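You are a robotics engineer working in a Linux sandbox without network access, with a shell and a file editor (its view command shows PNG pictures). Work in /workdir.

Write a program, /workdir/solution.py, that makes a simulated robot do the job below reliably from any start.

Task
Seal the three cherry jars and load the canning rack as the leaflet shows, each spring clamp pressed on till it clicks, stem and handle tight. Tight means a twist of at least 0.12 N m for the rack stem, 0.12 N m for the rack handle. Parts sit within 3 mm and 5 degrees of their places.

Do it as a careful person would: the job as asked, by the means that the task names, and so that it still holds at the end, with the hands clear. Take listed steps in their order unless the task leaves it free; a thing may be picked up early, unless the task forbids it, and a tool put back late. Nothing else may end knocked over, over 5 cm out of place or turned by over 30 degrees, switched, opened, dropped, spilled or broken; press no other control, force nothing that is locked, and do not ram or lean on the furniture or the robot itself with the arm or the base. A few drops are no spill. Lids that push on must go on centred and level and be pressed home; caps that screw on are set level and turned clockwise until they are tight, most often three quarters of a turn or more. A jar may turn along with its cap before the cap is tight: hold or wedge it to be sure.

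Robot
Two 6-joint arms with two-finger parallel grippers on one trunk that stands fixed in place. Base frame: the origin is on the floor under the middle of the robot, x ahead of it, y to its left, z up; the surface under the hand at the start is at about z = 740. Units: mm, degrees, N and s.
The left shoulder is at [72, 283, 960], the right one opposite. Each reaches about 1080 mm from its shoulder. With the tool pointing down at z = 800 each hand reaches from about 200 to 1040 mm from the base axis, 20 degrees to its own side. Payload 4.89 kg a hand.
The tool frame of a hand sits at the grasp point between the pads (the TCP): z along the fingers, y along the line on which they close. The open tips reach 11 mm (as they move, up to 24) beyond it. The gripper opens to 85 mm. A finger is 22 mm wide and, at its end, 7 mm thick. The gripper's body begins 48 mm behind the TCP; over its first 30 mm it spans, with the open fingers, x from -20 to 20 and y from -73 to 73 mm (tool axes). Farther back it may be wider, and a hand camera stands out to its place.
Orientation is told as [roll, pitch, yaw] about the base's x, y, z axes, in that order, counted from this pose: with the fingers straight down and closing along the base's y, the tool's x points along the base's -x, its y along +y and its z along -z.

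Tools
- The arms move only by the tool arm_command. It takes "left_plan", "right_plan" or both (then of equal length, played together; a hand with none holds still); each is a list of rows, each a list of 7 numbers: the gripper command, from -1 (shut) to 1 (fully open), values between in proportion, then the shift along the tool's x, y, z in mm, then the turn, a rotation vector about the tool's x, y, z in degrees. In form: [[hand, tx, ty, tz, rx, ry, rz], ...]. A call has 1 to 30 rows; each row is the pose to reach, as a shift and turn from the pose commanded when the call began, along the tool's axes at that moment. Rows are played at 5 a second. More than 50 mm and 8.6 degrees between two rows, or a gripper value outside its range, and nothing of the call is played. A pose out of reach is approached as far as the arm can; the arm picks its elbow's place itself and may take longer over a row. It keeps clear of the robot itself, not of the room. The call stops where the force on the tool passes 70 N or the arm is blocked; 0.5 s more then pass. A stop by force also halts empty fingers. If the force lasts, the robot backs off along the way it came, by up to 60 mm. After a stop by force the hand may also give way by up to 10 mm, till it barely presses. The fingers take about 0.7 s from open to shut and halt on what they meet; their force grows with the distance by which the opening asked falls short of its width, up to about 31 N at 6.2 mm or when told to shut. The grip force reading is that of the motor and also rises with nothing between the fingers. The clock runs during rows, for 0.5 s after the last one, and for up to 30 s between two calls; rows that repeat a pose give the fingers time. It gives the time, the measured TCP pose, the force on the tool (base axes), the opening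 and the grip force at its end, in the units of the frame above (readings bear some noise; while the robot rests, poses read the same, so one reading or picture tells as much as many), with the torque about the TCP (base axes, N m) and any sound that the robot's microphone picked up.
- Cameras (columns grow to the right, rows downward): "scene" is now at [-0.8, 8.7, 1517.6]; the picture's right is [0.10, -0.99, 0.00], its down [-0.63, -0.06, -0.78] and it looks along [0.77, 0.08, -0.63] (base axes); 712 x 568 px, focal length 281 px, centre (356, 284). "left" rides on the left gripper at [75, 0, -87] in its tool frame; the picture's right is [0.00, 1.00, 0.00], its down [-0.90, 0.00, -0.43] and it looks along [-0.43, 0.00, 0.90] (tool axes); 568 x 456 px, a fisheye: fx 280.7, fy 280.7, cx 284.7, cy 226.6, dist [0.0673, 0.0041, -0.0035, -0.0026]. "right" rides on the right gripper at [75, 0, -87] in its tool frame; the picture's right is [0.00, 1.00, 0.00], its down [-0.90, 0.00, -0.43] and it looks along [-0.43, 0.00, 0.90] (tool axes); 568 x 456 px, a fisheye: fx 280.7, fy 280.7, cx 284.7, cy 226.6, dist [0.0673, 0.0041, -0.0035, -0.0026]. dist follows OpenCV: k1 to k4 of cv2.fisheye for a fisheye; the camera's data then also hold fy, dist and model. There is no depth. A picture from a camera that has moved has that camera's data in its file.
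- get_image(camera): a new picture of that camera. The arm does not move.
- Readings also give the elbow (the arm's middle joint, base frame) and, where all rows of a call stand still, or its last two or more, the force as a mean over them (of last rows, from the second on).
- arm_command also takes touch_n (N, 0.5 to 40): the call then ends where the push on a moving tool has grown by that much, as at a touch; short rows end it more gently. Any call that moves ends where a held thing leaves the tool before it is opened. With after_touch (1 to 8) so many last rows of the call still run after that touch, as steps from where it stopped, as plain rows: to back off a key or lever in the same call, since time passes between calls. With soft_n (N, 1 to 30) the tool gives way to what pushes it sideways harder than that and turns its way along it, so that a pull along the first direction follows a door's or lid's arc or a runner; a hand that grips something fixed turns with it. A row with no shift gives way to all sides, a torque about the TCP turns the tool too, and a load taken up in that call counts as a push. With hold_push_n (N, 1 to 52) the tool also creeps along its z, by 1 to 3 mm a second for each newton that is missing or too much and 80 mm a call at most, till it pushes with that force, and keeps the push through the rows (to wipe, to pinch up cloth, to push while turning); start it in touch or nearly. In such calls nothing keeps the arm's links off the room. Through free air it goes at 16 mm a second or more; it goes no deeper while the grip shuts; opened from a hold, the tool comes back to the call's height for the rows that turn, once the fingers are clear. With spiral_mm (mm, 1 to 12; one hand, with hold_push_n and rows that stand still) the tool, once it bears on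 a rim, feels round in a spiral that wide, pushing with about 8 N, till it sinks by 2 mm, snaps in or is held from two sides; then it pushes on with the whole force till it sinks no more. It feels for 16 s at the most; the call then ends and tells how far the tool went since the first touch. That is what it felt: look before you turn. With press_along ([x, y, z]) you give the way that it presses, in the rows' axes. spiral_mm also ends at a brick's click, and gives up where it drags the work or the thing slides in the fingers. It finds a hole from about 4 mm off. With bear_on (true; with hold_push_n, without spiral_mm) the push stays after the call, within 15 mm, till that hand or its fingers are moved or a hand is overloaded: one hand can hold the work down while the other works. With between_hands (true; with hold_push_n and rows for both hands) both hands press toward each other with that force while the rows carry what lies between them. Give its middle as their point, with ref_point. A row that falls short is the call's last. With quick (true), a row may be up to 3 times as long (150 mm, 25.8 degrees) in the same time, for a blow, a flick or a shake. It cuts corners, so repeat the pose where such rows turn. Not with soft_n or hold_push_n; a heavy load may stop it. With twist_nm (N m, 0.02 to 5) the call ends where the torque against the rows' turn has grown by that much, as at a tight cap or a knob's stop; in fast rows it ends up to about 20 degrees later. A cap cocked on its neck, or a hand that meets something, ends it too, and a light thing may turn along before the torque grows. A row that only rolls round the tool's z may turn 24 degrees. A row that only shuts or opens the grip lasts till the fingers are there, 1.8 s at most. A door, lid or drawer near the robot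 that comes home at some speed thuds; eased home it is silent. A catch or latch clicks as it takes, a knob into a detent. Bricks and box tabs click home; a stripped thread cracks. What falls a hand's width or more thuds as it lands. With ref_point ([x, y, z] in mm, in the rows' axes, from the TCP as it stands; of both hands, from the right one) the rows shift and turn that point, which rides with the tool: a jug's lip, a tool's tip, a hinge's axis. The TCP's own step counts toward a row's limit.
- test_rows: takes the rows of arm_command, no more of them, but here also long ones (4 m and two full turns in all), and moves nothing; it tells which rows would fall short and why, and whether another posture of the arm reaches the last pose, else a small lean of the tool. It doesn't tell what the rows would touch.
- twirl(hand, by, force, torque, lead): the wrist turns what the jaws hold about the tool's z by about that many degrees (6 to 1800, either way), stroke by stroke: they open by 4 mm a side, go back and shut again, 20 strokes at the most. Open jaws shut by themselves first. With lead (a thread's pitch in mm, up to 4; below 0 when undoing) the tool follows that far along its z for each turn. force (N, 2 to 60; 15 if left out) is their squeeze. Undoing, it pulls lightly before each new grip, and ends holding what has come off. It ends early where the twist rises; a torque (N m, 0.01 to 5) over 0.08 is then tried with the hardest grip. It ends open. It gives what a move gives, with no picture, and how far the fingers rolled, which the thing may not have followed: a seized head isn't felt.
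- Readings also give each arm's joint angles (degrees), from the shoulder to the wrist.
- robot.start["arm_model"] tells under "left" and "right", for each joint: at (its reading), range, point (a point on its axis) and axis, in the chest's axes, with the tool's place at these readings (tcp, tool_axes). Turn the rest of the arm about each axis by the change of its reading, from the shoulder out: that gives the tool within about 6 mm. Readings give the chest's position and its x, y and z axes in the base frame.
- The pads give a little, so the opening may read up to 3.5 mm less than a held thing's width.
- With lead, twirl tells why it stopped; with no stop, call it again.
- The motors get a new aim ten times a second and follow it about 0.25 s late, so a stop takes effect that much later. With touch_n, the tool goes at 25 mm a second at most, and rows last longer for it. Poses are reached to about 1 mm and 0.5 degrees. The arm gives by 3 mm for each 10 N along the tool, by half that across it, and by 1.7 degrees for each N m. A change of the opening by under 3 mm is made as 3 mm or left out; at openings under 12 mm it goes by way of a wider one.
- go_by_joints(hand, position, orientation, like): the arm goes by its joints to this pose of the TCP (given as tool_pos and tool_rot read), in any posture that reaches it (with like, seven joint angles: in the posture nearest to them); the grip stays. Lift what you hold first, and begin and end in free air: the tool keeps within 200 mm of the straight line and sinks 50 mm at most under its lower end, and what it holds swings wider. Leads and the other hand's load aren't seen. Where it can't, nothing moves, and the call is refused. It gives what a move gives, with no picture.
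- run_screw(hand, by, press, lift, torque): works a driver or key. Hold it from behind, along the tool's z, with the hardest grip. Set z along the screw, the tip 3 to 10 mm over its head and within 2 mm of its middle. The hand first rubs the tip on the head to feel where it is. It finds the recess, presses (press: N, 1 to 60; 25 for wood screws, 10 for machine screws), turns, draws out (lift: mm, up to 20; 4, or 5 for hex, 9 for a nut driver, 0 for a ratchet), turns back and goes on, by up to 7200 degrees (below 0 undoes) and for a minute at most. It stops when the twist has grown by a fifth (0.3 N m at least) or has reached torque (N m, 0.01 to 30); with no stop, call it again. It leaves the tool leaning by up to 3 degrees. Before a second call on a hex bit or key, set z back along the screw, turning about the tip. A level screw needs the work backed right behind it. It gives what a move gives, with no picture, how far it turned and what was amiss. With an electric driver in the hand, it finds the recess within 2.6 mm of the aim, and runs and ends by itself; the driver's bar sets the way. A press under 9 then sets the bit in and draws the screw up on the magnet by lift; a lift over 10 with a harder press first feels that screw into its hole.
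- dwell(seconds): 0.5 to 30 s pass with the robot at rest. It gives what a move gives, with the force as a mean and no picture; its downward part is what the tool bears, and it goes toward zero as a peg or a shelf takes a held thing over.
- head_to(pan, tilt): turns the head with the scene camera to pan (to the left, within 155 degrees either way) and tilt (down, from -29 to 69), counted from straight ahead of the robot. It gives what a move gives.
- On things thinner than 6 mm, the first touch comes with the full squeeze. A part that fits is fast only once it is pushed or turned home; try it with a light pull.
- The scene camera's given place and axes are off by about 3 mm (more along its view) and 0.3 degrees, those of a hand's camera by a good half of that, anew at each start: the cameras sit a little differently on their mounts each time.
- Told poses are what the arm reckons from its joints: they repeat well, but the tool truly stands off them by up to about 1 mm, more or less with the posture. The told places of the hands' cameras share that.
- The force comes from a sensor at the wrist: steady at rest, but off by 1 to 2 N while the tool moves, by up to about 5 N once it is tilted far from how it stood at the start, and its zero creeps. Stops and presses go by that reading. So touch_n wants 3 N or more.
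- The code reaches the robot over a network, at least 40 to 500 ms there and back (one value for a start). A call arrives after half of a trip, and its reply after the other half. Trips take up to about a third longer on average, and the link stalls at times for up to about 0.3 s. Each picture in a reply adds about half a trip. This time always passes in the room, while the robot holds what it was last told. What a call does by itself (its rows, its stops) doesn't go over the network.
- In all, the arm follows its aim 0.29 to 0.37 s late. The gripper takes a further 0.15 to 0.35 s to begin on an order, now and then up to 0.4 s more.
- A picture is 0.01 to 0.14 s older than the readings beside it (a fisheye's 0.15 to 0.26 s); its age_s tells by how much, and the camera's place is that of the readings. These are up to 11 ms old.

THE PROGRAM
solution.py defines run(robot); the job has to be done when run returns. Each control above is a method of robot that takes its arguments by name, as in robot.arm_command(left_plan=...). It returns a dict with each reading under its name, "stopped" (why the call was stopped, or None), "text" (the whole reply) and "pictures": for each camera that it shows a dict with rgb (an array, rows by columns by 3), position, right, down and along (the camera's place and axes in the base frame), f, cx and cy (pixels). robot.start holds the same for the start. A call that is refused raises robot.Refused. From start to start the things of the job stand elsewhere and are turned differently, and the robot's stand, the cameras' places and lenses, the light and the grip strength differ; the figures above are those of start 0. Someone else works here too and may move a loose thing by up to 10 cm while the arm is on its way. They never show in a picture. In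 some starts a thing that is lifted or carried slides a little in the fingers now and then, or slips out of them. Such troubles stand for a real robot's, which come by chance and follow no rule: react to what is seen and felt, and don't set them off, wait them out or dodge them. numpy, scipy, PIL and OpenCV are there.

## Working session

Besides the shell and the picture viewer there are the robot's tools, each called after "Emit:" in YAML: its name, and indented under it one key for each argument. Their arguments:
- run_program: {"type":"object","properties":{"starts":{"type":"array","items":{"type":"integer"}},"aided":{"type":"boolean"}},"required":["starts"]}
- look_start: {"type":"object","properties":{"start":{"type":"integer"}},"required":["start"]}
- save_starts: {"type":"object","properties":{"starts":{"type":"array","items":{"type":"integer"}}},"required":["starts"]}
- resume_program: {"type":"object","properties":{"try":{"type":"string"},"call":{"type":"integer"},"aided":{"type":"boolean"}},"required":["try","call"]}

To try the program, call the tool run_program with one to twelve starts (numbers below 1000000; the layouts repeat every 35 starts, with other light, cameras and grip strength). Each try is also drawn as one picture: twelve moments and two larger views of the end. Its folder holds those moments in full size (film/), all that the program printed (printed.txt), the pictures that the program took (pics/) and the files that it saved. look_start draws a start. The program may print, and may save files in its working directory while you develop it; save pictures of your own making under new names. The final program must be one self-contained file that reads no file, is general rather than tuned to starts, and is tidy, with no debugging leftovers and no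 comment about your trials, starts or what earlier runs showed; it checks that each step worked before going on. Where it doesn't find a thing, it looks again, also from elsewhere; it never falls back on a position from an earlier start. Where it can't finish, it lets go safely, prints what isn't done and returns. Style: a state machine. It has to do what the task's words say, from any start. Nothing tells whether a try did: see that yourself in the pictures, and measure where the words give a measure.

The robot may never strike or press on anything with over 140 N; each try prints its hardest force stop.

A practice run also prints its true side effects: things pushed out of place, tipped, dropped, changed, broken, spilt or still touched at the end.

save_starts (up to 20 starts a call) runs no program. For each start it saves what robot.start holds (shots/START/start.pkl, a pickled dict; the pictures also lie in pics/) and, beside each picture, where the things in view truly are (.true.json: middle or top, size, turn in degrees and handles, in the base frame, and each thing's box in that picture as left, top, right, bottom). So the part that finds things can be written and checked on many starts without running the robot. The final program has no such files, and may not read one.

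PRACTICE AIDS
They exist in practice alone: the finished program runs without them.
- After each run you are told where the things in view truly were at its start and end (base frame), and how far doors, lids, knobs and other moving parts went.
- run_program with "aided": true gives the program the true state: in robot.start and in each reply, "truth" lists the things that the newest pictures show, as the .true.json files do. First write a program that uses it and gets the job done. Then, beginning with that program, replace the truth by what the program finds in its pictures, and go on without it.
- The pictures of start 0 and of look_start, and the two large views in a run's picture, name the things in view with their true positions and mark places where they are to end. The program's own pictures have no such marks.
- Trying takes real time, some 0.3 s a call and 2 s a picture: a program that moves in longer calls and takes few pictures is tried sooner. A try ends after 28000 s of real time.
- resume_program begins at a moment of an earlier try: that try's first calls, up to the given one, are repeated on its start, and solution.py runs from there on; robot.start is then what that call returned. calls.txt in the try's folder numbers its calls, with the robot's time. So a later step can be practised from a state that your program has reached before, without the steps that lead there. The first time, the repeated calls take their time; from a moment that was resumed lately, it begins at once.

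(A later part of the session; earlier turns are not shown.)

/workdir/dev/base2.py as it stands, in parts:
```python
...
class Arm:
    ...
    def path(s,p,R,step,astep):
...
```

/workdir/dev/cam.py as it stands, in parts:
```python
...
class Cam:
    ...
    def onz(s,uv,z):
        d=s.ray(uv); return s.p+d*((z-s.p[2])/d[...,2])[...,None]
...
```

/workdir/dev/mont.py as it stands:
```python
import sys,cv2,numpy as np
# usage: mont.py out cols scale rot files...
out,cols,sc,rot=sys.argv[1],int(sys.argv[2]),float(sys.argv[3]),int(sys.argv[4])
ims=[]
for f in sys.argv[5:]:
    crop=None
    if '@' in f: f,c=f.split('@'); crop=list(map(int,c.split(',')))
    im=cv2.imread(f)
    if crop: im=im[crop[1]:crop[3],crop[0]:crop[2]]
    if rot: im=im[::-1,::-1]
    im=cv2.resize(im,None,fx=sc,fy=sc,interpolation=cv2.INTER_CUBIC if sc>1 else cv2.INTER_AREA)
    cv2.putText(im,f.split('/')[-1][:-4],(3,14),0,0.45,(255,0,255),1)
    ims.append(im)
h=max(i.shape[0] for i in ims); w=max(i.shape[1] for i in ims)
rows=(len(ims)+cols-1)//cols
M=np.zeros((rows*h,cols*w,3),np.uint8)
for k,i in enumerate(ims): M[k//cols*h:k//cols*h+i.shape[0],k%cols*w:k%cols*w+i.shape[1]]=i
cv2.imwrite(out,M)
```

View /workdir/v/a.png

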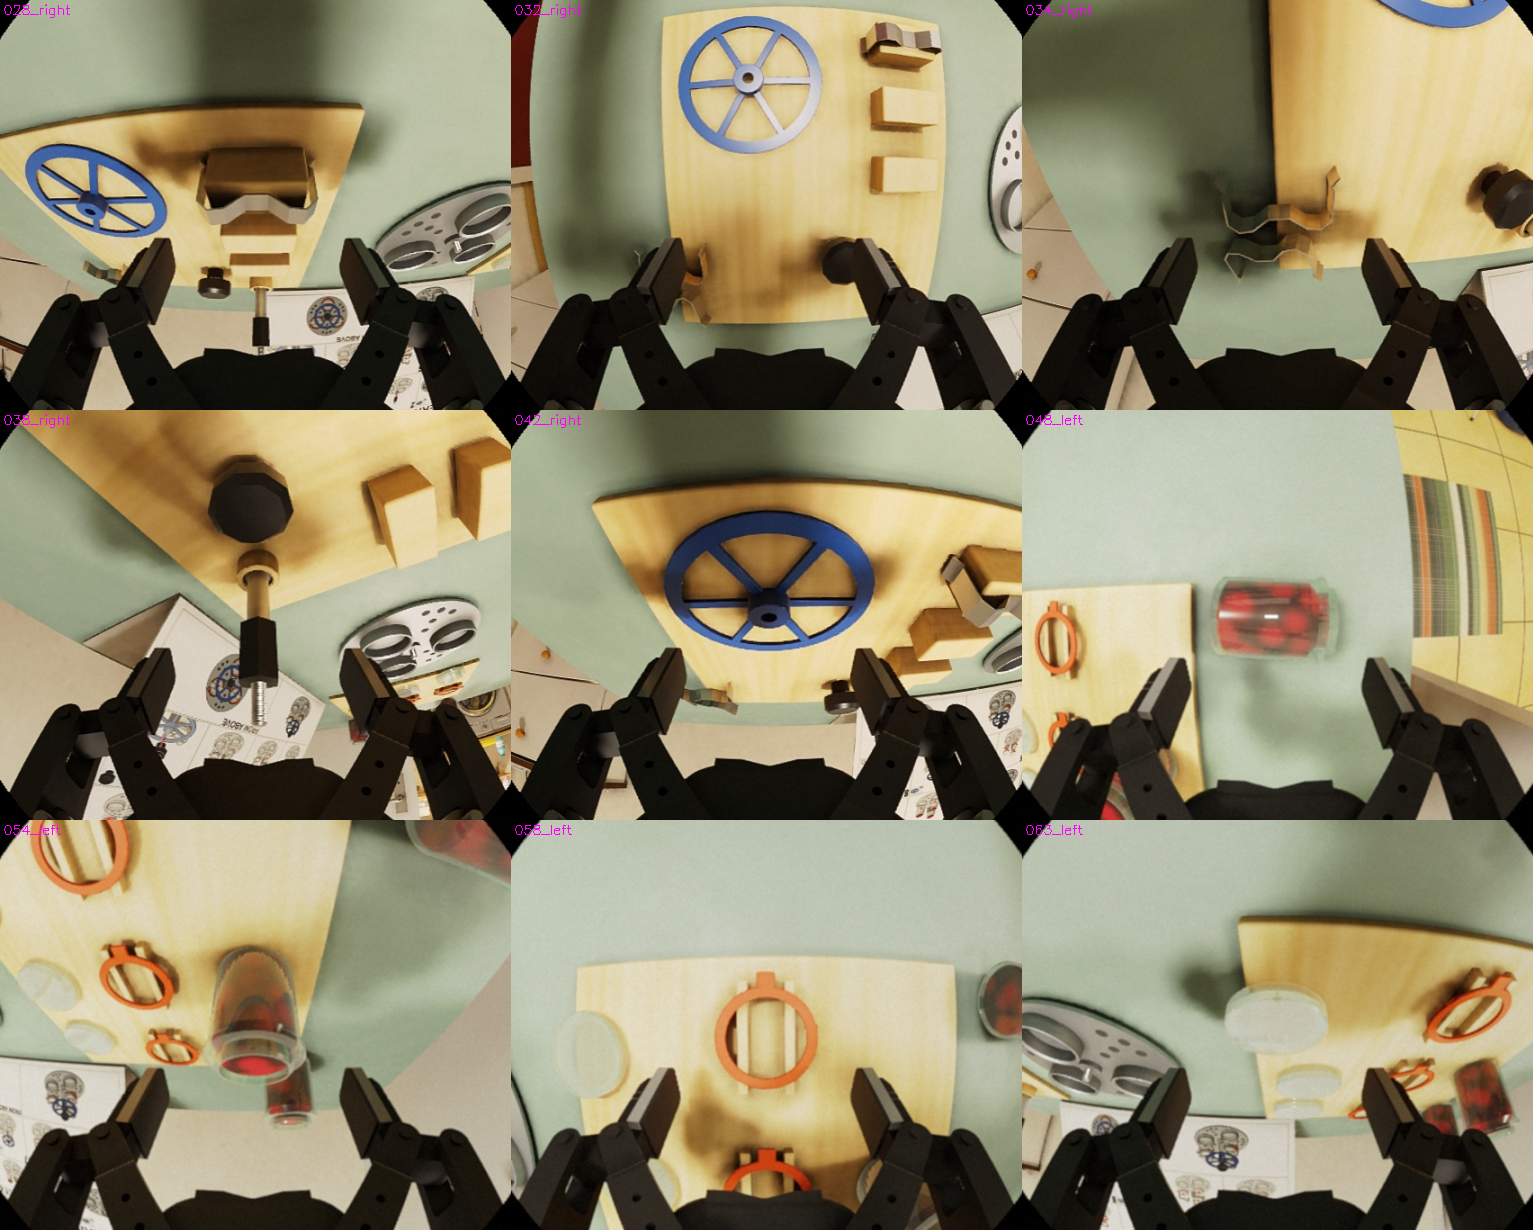

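```bash
cd /workdir; tail -22 runs/010_start6/printed.txt | cut -c1-220; echo; tail -22 runs/018_start6/printed.txt | cut -c1-220; ls runs/018_start6; python3 - <<'E'
import sys; sys.path.insert(0,'dev')
from cam import *
c=Cam('shots/0/pics/000_scene.png')
print(c.onz([[185,377],[583,413]],740))
import pickle
d=pickle.load(open('shots/0/start.pkl','rb'))
print(d['arm_model']['left'])
E
```

```text
     canning rack [689.0, 36.0, 752.0] -93.0 0 [740.0, 764.0]
     rack stem [689.0, 36.0, 808.0] 90.0 0 [754.0, 862.0]
regrip/2 t185 r [688.4  36.2 828.6] [  0.    0.3 179.6] F [0.1 0.1 0.9] M [0.0, 0.01, 0.01] op 34.0 0.0
shut     t186 r [688.4  35.9 828.8] [  0.1   0.3 179.6] F [ 0.  -2.   1.1] M [-0.1, 0.03, 0.02] op 20.1 33.5
turn     t189 r [689.1  36.  828.1] [-0.1 -0.1 29.7] F [-1.8 -2.4  8.8] M [-0.09, 0.13, 0.02] op 20.1 33.2
turn     t192 r [688.7  35.6 827.6] [   0.1   -0.1 -120. ] F [-2.2 -4.9  5.9] M [-0.05, 0.04, 0.03] op 20.1 33.4
     canning rack [689.0, 36.0, 752.0] -93.0 0 [740.0, 764.0]
     rack stem [689.0, 36.0, 807.0] 150.0 0 [753.0, 861.0]
regrip/2 t206 r [689.1  36.4 827.5] [  0.2  -0.1 179.9] F [-0.3  0.9  0.3] M [-0.12, -0.04, 0.0] op 34.0 0.2
shut     t208 r [689.1  36.1 827.6] [   0.3   -0.1 -179.6] F [0.3 0.3 0.9] M [-0.24, 0.02, 0.0] op 20.1 33.6
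turn     t211 r [688.7  35.9 827. ] [ 0.1  0.1 30.1] F [-1.7 -1.2  8.1] M [-0.14, 0.04, 0.02] op 20.1 33.3
turn     t213 r [688.5  36.9 825.7] [  0.1   0.1 -62.8] F [-0.4  1.6  1.1] M [-0.05, -0.07, -0.04] op 20.1 33.5 stopped in row 8 (right hand): the torque grew by the amount asked; the commanded pose is now the measured o
     canning rack [689.0, 36.0, 752.0] -94.0 0 [740.0, 764.0]
     rack stem [689.0, 36.0, 806.0] -91.0 0 [752.0, 860.0]
dwell    t214 r [688.6  36.8 825.7] [  0.1   0.1 -62.9] F [-1.7  2.3  1.3] M [-0.03, -0.09, 0.11] op 20.1 33.7
more     t216 r [688.7  36.8 825.6] [  0.2   0.1 -64.1] F [-2.9  1.7  9.4] M [-0.08, 0.08, 0.59] op 20.4 34.0
more     t217 r [688.8  36.7 825.4] [  0.2   0.  -65.9] F [-3.4 -0.3 10.3] M [-0.17, 0.09, 0.64] op 20.7 34.2
more     t219 r [688.7  36.4 825.1] [  0.1  -0.1 -68.3] F [-3.6 -0.3 10.4] M [-0.14, 0.07, 0.54] op 20.7 33.4
more     t220 r [688.8  36.3 824.9] [ -0.   -0.1 -70. ] F [-4.2 -1.   9.8] M [-0.04, 0.01, 0.5] op 21.1 33.9
open     t222 r [688.7  36.3 825. ] [  0.1  -0.1 -69.9] F [-0.7  0.2  1.2] M [-0.03, -0.1, 0.01] op 50.0 0.1
     canning rack [689.0, 36.0, 752.0] -94.0 0 [740.0, 764.0]
     rack stem [689.0, 36.0, 806.0] -91.0 0 [752.0, 860.0]

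over/1   t589 r [689.   36.1 902.9] [  -0.1   -0.1 -179.7] F [-1.   0.9  0. ] M [-0.12, -0.15, -0.01] op 38.1 33.5
down     t591 r [689.1  35.4 891.6] [  -0.3   -0.1 -179.7] F [-0.3  0.5  1. ] M [0.08, -0.09, 0.0] op 38.1 33.8 stopped in row 8 (right hand): touch
      rack handle [689.0, 36.0, 872.0] -180.0 0 [856.0, 888.0] aim [689.  36.]
spiral   t595 r [688.8  35.2 891.6] [  -0.4    0.1 -179.9] F [0.6 1.2 0.4] M [-0.07, 0.0, -0.02] op 38.1 33.2 the right tool went since the first touch: [-0.2, -0.3, 0.0] stopped in row 3 (right hand): it sank and bears 
      rack handle [689.0, 36.0, 872.0] -180.0 0 [856.0, 888.0] aim [689.  36.]
turn     t601 r [688.7  35.9 890.6] [  -0.2    0.1 -107.7] F [0.9 3.7 8.2] M [-0.21, 0.36, 0.03] op 38.1 33.9
      rack handle [689.0, 36.0, 871.0] -108.0 0 [854.0, 887.0] aim [689.  36.]
turn     t622 r [688.8  36.1 889.8] [   0.     0.1 -107.8] F [-1.4 -1.   7.2] M [-0.19, 0.02, 0.03] op 38.1 34.0
      rack handle [689.0, 36.0, 870.0] -36.0 0 [854.0, 886.0] aim [689.  36.]
turn     t642 r [688.9  36.3 888.5] [   0.     0.2 -108.1] F [-2.2  0.3  8. ] M [-0.17, -0.06, 0.01] op 38.1 33.9
      rack handle [689.0, 36.0, 869.0] 36.0 0 [853.0, 885.0] aim [689.  36.]
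turn     t663 r [688.9  36.2 887.7] [   0.    -0.1 -108.1] F [-1.5  0.6  5.8] M [-0.19, -0.04, 0.01] op 38.1 34.0
      rack handle [689.0, 36.0, 868.0] 108.0 0 [852.0, 884.0] aim [689.  36.]
turn     t681 r [689.   35.8 886.9] [   0.    -0.1 -107.7] F [-2.5 -0.2  8.2] M [-0.17, -0.06, 0.22] op 38.1 34.3
      rack handle [689.0, 36.0, 867.0] -179.0 0 [851.0, 883.0] aim [689.  36.]
turn     t697 r [689.5  36.1 886.9] [  0.1   0.1 178.3] F [0.1 1.6 0.9] M [-0.02, -0.02, -0.23] op 38.1 33.8 stopped in row 2 (right hand): the torque grew by the amount asked; the commanded pose is now the measured one
      rack handle [689.0, 36.0, 867.0] 179.0 0 [851.0, 883.0] aim [689.  36.]
more     t699 r [689.5  36.2 886.9] [  0.1   0.  177. ] F [-1.8 -0.4  9.8] M [-0.12, 0.09, 0.22] op 38.1 33.9
more     t700 r [689.6  36.2 886.9] [  0.1   0.  175. ] F [-1.1  0.1  9.3] M [-0.15, 0.17, 0.22] op 38.1 33.5
more     t702 r [689.6  36.2 886.9] [  0.1   0.  172.9] F [-1.5 -0.6  9.6] M [-0.05, 0.13, 0.2] op 38.1 33.4
open     t704 r [689.5  36.1 886.9] [  0.1   0.1 173. ] F [0.  0.4 0. ] M [-0.06, 0.01, -0.01] op 59.5 0.1
      rack handle [689.0, 36.0, 867.0] 174.0 0 [851.0, 883.0] aim [689.  36.]
calls.txt
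film
film.png
pics
printed.txt
solution.py
[[ 439.18905714  588.86958068  740.        ]
 [ 444.4256242  -585.2590702   740.        ]]
{'at': [-5.05, 12.28, 0.0, 94.02, 106.33, 89.97, -5.01], 'range': [[-170.0, 170.0], [-95.0, 112.0], [0.0, 0.0], [2.0, 164.0], [-66.0, 273.0], [-170.0, 170.0], [-175.0, 175.0]], 'point': [[60.0, 420.0, 0.0], [72.1, 282.5, 0.0], [72.1, 282.5, 0.0], [150.7, 421.0, 415.3], [525.4, 454.1, 305.2], [536.6, 327.6, 305.2], [636.3, 336.3, 205.3]], 'axis': [[0.0, 0.0, -1.0], [-0.088, 0.9961, 0.0], [0.0, 0.0, 0.0], [-0.088, 0.9961, 0.0], [0.088, -0.9961, 0.0], [0.9961, 0.088, 0.0006], [-0.0006, 0.0005, 1.0]], 'slides': [False, False, False, False, False, False, False], 'tcp': [636.4, 336.2, 63.3], 'tool_axes': [[-1.0, -0.0006, -0.0006], [-0.0006, 1.0, -0.0005], [0.0006, -0.0005, -1.0]]}
```

```bash
cd /workdir; python3 dev/mont.py v/a.png 7 0.42 0 $(for s in $(seq 0 34); do echo shots/$s/pics/000_left.png; done)
```

```text
(no output)
```

View /workdir/v/a.png

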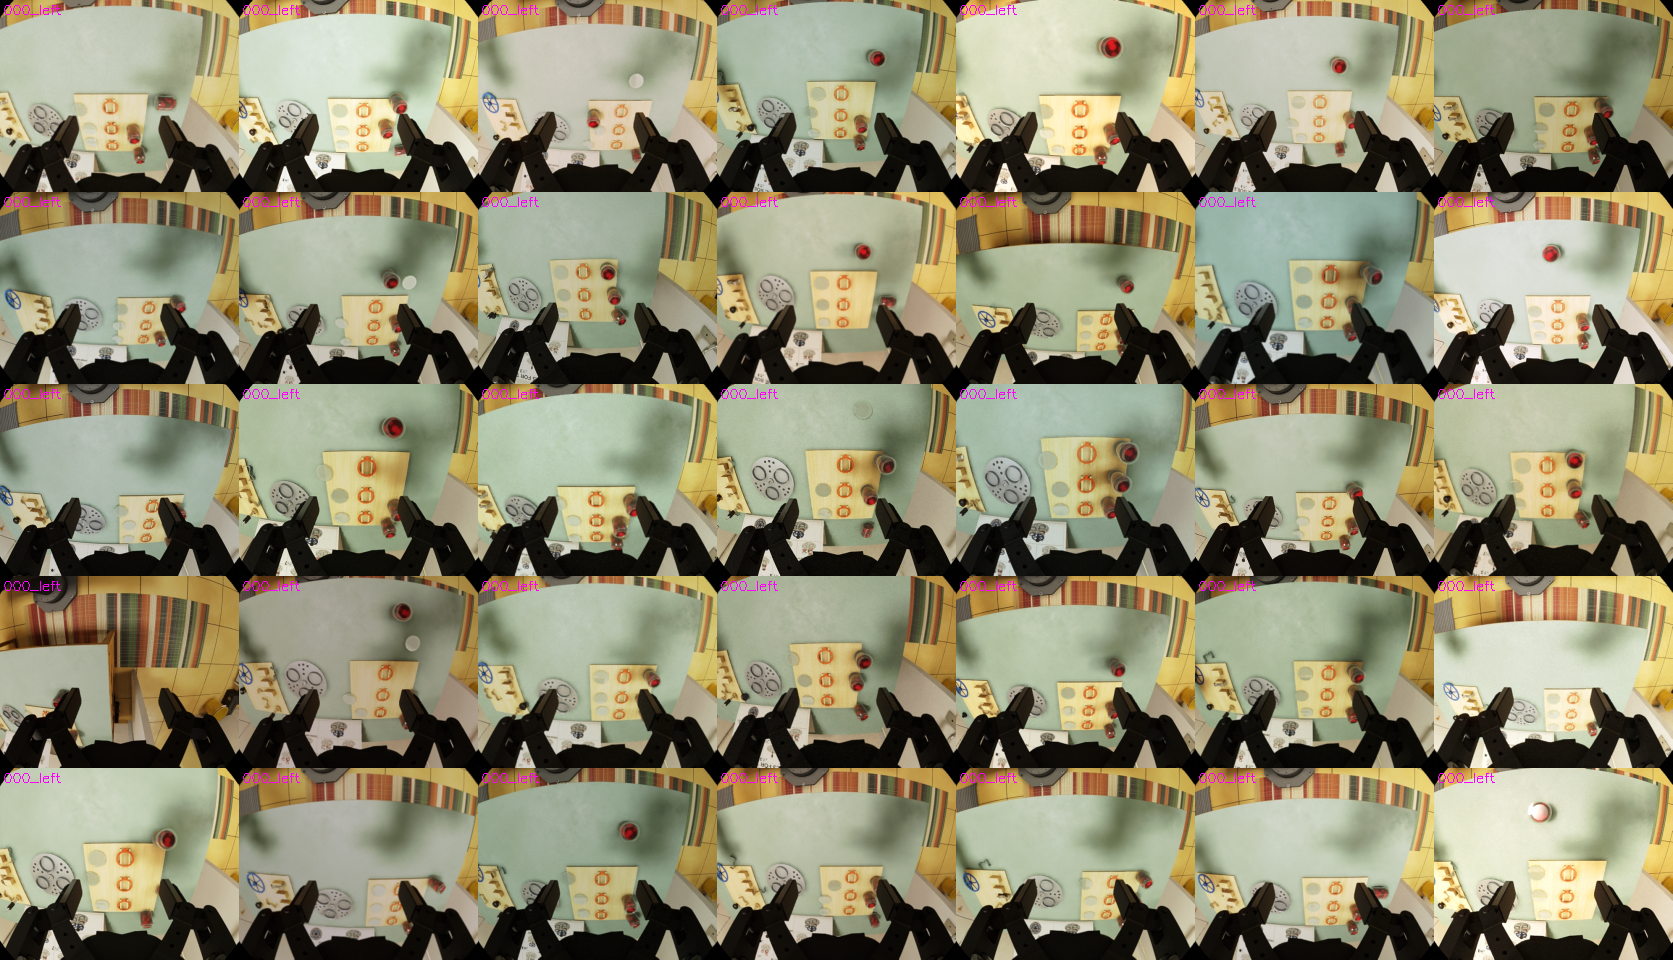

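```bash
mkdir -p /workdir/src /workdir/exp; cd /workdir
cat > src/10_head.py <<'E'
"""Seal three cherry jars and load the canning rack.

Lengths are in mm, angles in degrees, forces in N, all in the robot's base frame.
"""
import math
from dataclasses import dataclass, field

import cv2
import numpy as np
from scipy import ndimage
from scipy.optimize import least_squares
from scipy.spatial.transform import Rotation

# --------------------------------------------------------------------------- geometry

X, Y, Z = np.eye(3)
FINGERS_DOWN = np.diag([-1.0, 1.0, -1.0])


def vec(*values):
    return np.array(values, float)


def unit(v):
    return v / (np.linalg.norm(v, axis=-1, keepdims=True) + 1e-12)


def heading(angle):
    """The level unit vector at this angle from the base's x."""
    return vec(math.cos(math.radians(angle)), math.sin(math.radians(angle)), 0)


def bearing(v):
    return math.degrees(math.atan2(v[1], v[0]))


def wrap(angle, period=360):
    return (angle + period / 2) % period - period / 2


def at_height(p, z):
    return vec(p[0], p[1], z)


def apart(p, q):
    """The level distance between two points."""
    return math.hypot(p[0] - q[0], p[1] - q[1])


def turn(axis, angle):
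    return Rotation.from_rotvec(np.asarray(axis, float) * angle, degrees=True).as_matrix()


def turn_vector(R):
    return Rotation.from_matrix(R).as_rotvec(degrees=True)


def angle_between(a, b):
    return math.degrees(math.acos(np.clip(unit(a) @ unit(b), -1, 1)))


def swing(a, b):
    """The shortest rotation that takes direction a to direction b."""
    return turn(unit(np.cross(a, b)), angle_between(a, b))


def tool_axes(yaw, lean=0.0, toward=0.0):
    """Fingers down at this yaw, then leant so that they point toward that bearing."""
    return turn(heading(toward - 90), lean) @ turn(Z, yaw) @ FINGERS_DOWN


class Failed(Exception):
    """A step did not work out; the state machine decides what to try next."""


E
cat > src/20_arm.py <<'E'
# --------------------------------------------------------------------------- arms

CAMERA_ON_TOOL = vec(75, 0, -87)
ROLL_LIMIT = 172
OPEN = 85


def tip_reach(opening):
    """How far the fingertips reach beyond the TCP."""
    return float(np.interp(opening, [0, 22, 40, 60, 75, 85], [24.3, 24, 22.3, 18.8, 14.6, 11]))


class Arm:
    """One arm: its kinematics, straight moves, gripper and camera."""

    def __init__(self, robot, side):
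        self.robot, self.side = robot, side
        self.sign = 1 if side == 'left' else -1
        self.base = vec(60, 420 * self.sign, 960)
        self.lens = np.zeros(7)
        self.read(robot.start)
        self.width = min(self.opening, OPEN) if self.squeeze < 10 else 0

    def read(self, reply):
        def value(name):
            return np.array(reply[f'{self.side}_{name}'], float)
        self.p = value('tool_pos')
        self.R = Rotation.from_euler('xyz', value('tool_rot'), degrees=True).as_matrix() @ FINGERS_DOWN
        self.force, self.moment = value('contact_force'), value('moment')
        self.opening, self.squeeze = float(value('opening')), float(value('finger_force'))
        self.stopped, self.text = reply.get('stopped') or '', reply.get('text', '')

    def wrist(self, p, along):
        """The first wrist joint's place, the arm's span to it, and the axis of the second."""
        centre = p - 242 * along - self.base
        azimuth = bearing(centre) + self.sign * math.degrees(math.asin(min(1, 134 / math.hypot(*centre[:2]))))
        axis = unit(np.cross(along, heading(azimuth + 90)))
        joint = centre - 100 * axis
        return joint + self.base, math.hypot(joint @ heading(azimuth), joint[2]), axis

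    def roll(self, p, R):
        axis = self.wrist(p, R[:, 2])[2]
        return math.degrees(math.atan2(axis @ R[:, 1], -axis @ R[:, 0]))

    def with_roll(self, p, along, roll):
        axis = self.wrist(p, along)[2]
        return np.column_stack([-axis, np.cross(axis, along), along]) @ turn(Z, roll)

    def reaches(self, p, R, spare=0.0):
        joint, span, _ = self.wrist(p, R[:, 2])
        return (260 < span < 808 - spare and joint[2] > TABLE + 100
                and abs(self.roll(p, R)) < ROLL_LIMIT - spare / 4)

    def play(self, poses, **options):
        """Plays rows given as (shift, turn vector) in the tool's axes."""
        grip = float(np.clip(self.width / 42.5 - 1, -1, 1))
        rows = [[grip, *map(float, shift), *map(float, spin)] for shift, spin in poses]
        self.read(self.robot.arm_command(**{f'{self.side}_plan': rows}, **options))

    def line(self, p, R, step):
        """Poses along the straight line to (p, R) on which the wrist rolls within its range."""
        rolls = self.roll(self.p, self.R), self.roll(p, R)
        tilt = turn_vector(swing(self.R[:, 2], R[:, 2]))
        count = max(1, math.ceil(np.linalg.norm(p - self.p) / step))
        while True:
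            poses = [(self.p, self.R)]
            for t in np.arange(1, count + 1) / count:
                q = self.p + t * (p - self.p)
                poses.append((q, self.with_roll(q, turn(tilt, t) @ self.R[:, 2], np.interp(t, [0, 1], rolls))))
            widest = max(np.linalg.norm(turn_vector(a[1].T @ b[1])) for a, b in zip(poses, poses[1:]))
            if widest < 8.3:
                return poses[1:]
            count = math.ceil(count * widest / 8.2)

    def move(self, p=None, R=None, step=45, rest=0, **options):
        """Goes straight to a pose. Returns False if a stop ended the move."""
        p = self.p if p is None else p
        R = self.R if R is None else R
        for _ in range(6):
            poses = self.line(p, R, step)
            last = len(poses) <= 20
            poses = poses[:20] + [poses[-1]] * (rest if last else 0)
            self.play([(self.R.T @ (q - self.p), turn_vector(self.R.T @ Q)) for q, Q in poses], **options)
            if self.stopped:
                return False
            if np.linalg.norm(poses[-1][0] - self.p) > 25:
                break
            if last:
                return True
        raise Failed(f'the {self.side} arm does not reach {np.round(p)}')

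    def jaws(self, width):
        self.width = width
        self.play([(np.zeros(3), np.zeros(3))] * 2)

    def picture(self):
        return Picture(self.robot.get_image(camera=self.side)['pictures'][self.side], self)


E
cat > exp/collect.py <<'E'
TABLE=740
import pickle
def run(robot):
    out=[]; things={}
    def snap(A,tag):
        r=robot.get_image(camera=A.side); d=dict(r['pictures'][A.side])
        d['png']=cv2.imencode('.png',d.pop('rgb'))[1]; d.update(tag=tag,side=A.side,p=A.p,R=A.R,opening=A.opening,truth=r['truth'])
        out.append(d)
        for t in r['truth']:
            for k in [k for k in things if k[0]==t['name'] and apart(k[1],t['centre'])<8]: del things[k]
            things[(t['name'],tuple(t['centre']))]=t
    arms={s:Arm(robot,s) for s in('left','right')}
    def place(A,cam,yaw,pitch=0):
        for lean in range(pitch,40,4):
            R=tool_axes(yaw,lean,bearing(cam-A.base)); p=cam-R@CAMERA_ON_TOOL
            if A.reaches(p,R): return p,R
        return None
    for side,cols in(('left',(470,250)),('right',(-290,-70))):
        A=arms[side]; B=arms['right' if side=='left' else 'left']
        B.move(vec(450,450*B.sign,1000),tool_axes(0))
        xs=[430,550,670,790,880]
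        for y in cols:
            for x in xs:
                q=place(A,vec(x,y,990),0)
                while q is None or q[0][2]<895: x-=20; q=place(A,vec(x,y,990),0)
                A.move(*q,rest=2); snap(A,'survey')
            xs=xs[::-1]
        names=('cherry jar','rubber ring','glass lid','canning rack') if side=='left' else ('spring clamp','rack stem','rack handle','retainer wheel','canning rack')
        tall=[t for t in things.values() if t['name'] in('cherry jar','rack stem')]
        rng=np.random.default_rng(int(A.p[0]*1000)%1000)
        for t in [t for t in things.values() if t['name'] in names]:
            c=vec(*t['centre']); top=t['foot_top_z'][1]
            if t['name']=='rubber ring' and rng.random()<.6: continue
            yaw=rng.uniform(-40,40) if apart(c,A.base)>830 else rng.uniform(-100,100)
            for tag,back in(('nadir',0),('pregrasp',75)):
                z=max(top+55,835)+87
                for _ in range(12):
                    cam=at_height(c,z)-heading(yaw)*back
                    q=None
                    while q is None:
                        q=place(A,cam,yaw)
                        if q is None: cam=cam-unit(at_height(cam-A.base,0))*15
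                    if all(apart(q[0],u['centre'])>115 or q[0][2]>u['foot_top_z'][1]+32 for u in tall) and q[0][2]>815: break
                    z+=12
                if tag=='nadir':
                    A.move(at_height(A.p,895)); A.move(at_height(q[0],max(895,q[0][2])) if A.reaches(at_height(q[0],895),q[1]) else q[0]+Z*20,q[1])
                else:
                    h=max(A.p[2],q[0][2],880 if any(apart(q[0],u['centre'])<190 for u in tall) else 0)
                    if h>A.p[2]+3: A.move(at_height(A.p,h))
                    if h>q[0][2]+3: A.move(at_height(q[0],h),q[1])
                A.move(*q,rest=2); snap(A,(tag,t['name'],t['centre']))
        A.move(at_height(A.p-X*40,930))
    pickle.dump(out,open('data.pkl','wb'))
    print(len(out),'pictures')
E
cat src/1* src/2* exp/collect.py > solution.py; python3 -c "
exec(open('solution.py').read())
import pickle
class R: start=pickle.load(open('shots/0/start.pkl','rb'))
A=Arm(R,'left'); print(A.roll(A.p,A.R), A.with_roll(A.p,A.R[:,2],A.roll(A.p,A.R)).round(3), A.wrist(A.p,A.R[:,2]))
for yaw in (30,-100,150):
  Q=tool_axes(yaw,20,40); r=A.roll(A.p,Q); print(r,np.abs(A.with_roll(A.p,Q[:,2],r)-Q).max(),Q[:,2])
"
```

```text
5.017581550319575 [[-1. -0.  0.]
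 [-0.  1.  0.]
 [ 0.  0. -1.]] (array([ 536.88320931,  327.35385731, 1265.3       ]), 557.9005225611842, array([0.99616791, 0.08746143, 0.        ]))
-28.59760079451754 8.811840146449867e-13 [ 0.26200263  0.21984631 -0.93969262]
101.40239920548245 9.795497746267756e-13 [ 0.26200263  0.21984631 -0.93969262]
-148.59760079451758 8.715250743307479e-13 [ 0.26200263  0.21984631 -0.93969262]
```

Emit:
run_program:
  starts: [35,36]
  aided: true

```text
start 35: the program ran to its end; ended at 181 s after 156 calls; force stops 0; side effects: none; picture: runs/019_start35/film.png
truly, at the start (base frame, mm): canning rack middle [864.0, 11.0, 752.0], turned 154.0 degrees; cherry jar middle [754.0, 498.0, 767.0], turned 176.0 degrees; rubber ring middle [771.0, 305.0, 757.0], turned -180.0 degrees; glass lid middle [786.0, 190.0, 753.0], turned -147.0 degrees; cherry jar middle [875.0, 390.0, 785.0], turned -90.0 degrees; rubber ring middle [871.0, 305.0, 757.0], turned -180.0 degrees; glass lid middle [875.0, 217.0, 753.0], turned -90.0 degrees; cherry jar middle [1011.0, 426.0, 785.0], turned -114.0 degrees; rubber ring middle [971.0, 305.0, 757.0], turned -180.0 degrees; glass lid middle [955.0, 214.0, 753.0], turned -18.0 degrees; retainer wheel middle [793.0, -338.0, 754.0], turned -88.0 degrees; spring clamp middle [756.0, -211.0, 768.0], turned -88.0 degrees; spring clamp middle [950.0, -409.0, 755.0], turned 94.0 degrees; spring clamp middle [1001.0, -414.0, 754.0], turned -71.0 degrees; rack stem middle [966.0, -205.0, 802.0], turned -88.0 degrees; rack handle middle [938.0, -260.0, 764.0], turned 24.0 degrees
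truly, at the end (base frame, mm): canning rack middle [864.0, 11.0, 752.0], turned 154.0 degrees; cherry jar middle [754.0, 498.0, 767.0], turned 176.0 degrees; rubber ring middle [771.0, 305.0, 757.0], turned -180.0 degrees; glass lid middle [786.0, 190.0, 753.0], turned -147.0 degrees; cherry jar middle [875.0, 390.0, 785.0], turned -90.0 degrees; rubber ring middle [871.0, 305.0, 757.0], turned -180.0 degrees; glass lid middle [875.0, 217.0, 753.0], turned -90.0 degrees; cherry jar middle [1011.0, 426.0, 785.0], turned -114.0 degrees; rubber ring middle [971.0, 305.0, 757.0], turned -180.0 degrees; glass lid middle [955.0, 214.0, 753.0], turned -18.0 degrees; retainer wheel middle [793.0, -338.0, 754.0], turned -88.0 degrees; spring clamp middle [756.0, -211.0, 768.0], turned -88.0 degrees; spring clamp middle [950.0, -409.0, 755.0], turned 94.0 degrees; spring clamp middle [1001.0, -414.0, 754.0], turned -71.0 degrees; rack stem middle [966.0, -205.0, 802.0], turned -88.0 degrees; rack handle middle [938.0, -260.0, 764.0], turned 24.0 degrees
52 pictures

start 36: the program ran to its end; ended at 166 s after 152 calls; force stops 0; side effects: none; picture: runs/019_start36/film.png
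truly, at the start (base frame, mm): canning rack middle [781.0, 13.0, 752.0], turned -106.0 degrees; cherry jar middle [678.0, 419.0, 785.0], turned 79.0 degrees; rubber ring middle [721.0, 305.0, 757.0], turned 180.0 degrees; glass lid middle [725.0, 217.0, 753.0], turned -90.0 degrees; cherry jar middle [788.0, 390.0, 785.0], turned 38.0 degrees; rubber ring middle [821.0, 305.0, 757.0], turned 180.0 degrees; glass lid middle [825.0, 217.0, 753.0], turned -90.0 degrees; cherry jar middle [950.0, 493.0, 767.0], turned 7.0 degrees; rubber ring middle [921.0, 305.0, 757.0], turned 180.0 degrees; glass lid middle [910.0, 212.0, 753.0], turned 51.0 degrees; retainer wheel middle [742.0, -336.0, 754.0], turned -63.0 degrees; spring clamp middle [706.0, -231.0, 755.0], turned 3.0 degrees; spring clamp middle [959.0, -344.0, 755.0], turned 116.0 degrees; spring clamp middle [836.0, -146.0, 751.0], turned 133.0 degrees; rack stem middle [925.0, -210.0, 802.0], turned -90.0 degrees; rack handle middle [875.0, -288.0, 764.0], turned -20.0 degrees
truly, at the end (base frame, mm): canning rack middle [781.0, 13.0, 752.0], turned -106.0 degrees; cherry jar middle [678.0, 419.0, 785.0], turned 79.0 degrees; rubber ring middle [721.0, 305.0, 757.0], turned 180.0 degrees; glass lid middle [725.0, 217.0, 753.0], turned -90.0 degrees; cherry jar middle [788.0, 390.0, 785.0], turned 38.0 degrees; rubber ring middle [821.0, 305.0, 757.0], turned 180.0 degrees; glass lid middle [825.0, 217.0, 753.0], turned -90.0 degrees; cherry jar middle [950.0, 493.0, 767.0], turned 7.0 degrees; rubber ring middle [921.0, 305.0, 757.0], turned 180.0 degrees; glass lid middle [910.0, 212.0, 753.0], turned 51.0 degrees; retainer wheel middle [742.0, -336.0, 754.0], turned -63.0 degrees; spring clamp middle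 [706.0, -231.0, 755.0], turned 3.0 degrees; spring clamp middle [959.0, -344.0, 755.0], turned 116.0 degrees; spring clamp middle [836.0, -146.0, 751.0], turned 133.0 degrees; rack stem middle [925.0, -210.0, 802.0], turned -90.0 degrees; rack handle middle [875.0, -288.0, 764.0], turned -20.0 degrees
50 pictures
```

```bash
cd /workdir; ls -la runs/019_start35/; df -h /workdir | tail -1; cat > dev/data.py <<'E'
import pickle,cv2,glob,numpy as np
def load(start):
    f=glob.glob(f'/workdir/runs/*_start{start}/data.pkl')[0]
    D=pickle.load(open(f,'rb'))
    for d in D: d['rgb']=cv2.imdecode(d['png'],1)
    return D
def save(f,ims,cols=3,sc=1):
    if not isinstance(ims,list): ims=[ims]
    ims=[cv2.resize(i,None,fx=sc,fy=sc,interpolation=cv2.INTER_AREA if sc<1 else cv2.INTER_CUBIC) if sc!=1 else i for i in ims]
    h=max(i.shape[0] for i in ims); w=max(i.shape[1] for i in ims); cols=min(cols,len(ims))
    M=np.zeros(((len(ims)+cols-1)//cols*h,cols*w,3),np.uint8)
    for k,i in enumerate(ims):
        if i.ndim==2: i=np.dstack([i]*3)
        M[k//cols*h:k//cols*h+i.shape[0],k%cols*w:k%cols*w+i.shape[1]]=i
    cv2.imwrite(f,M[:,:,::-1])
E
cd dev; python3 -c "
from data import *
D=load(36); S=[d['rgb'] for d in D if d['tag']=='survey']
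save('../v/a.png',S,5,0.5)
"
```

```text
total 19924
drwxr-xr-x  4 agent agent     4096 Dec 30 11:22 .
drwxr-xr-x 20 agent agent     4096 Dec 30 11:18 ..
-rw-r--r--  1 agent agent     3438 Jan  1  1970 calls.txt
-rw-r--r--  1 agent agent 18927402 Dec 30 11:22 data.pkl
drwxr-xr-x  2 agent agent     4096 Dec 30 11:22 film
-rw-r--r--  1 agent agent  1436320 Jan  1  1970 film.png
drwxr-xr-x  2 agent agent     4096 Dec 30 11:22 pics
-rw-r--r--  1 agent agent       12 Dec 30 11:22 printed.txt
-rw-r--r--  1 agent agent     9186 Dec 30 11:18 solution.py
/dev/vda        252G  1.8G   80G   3% /
```

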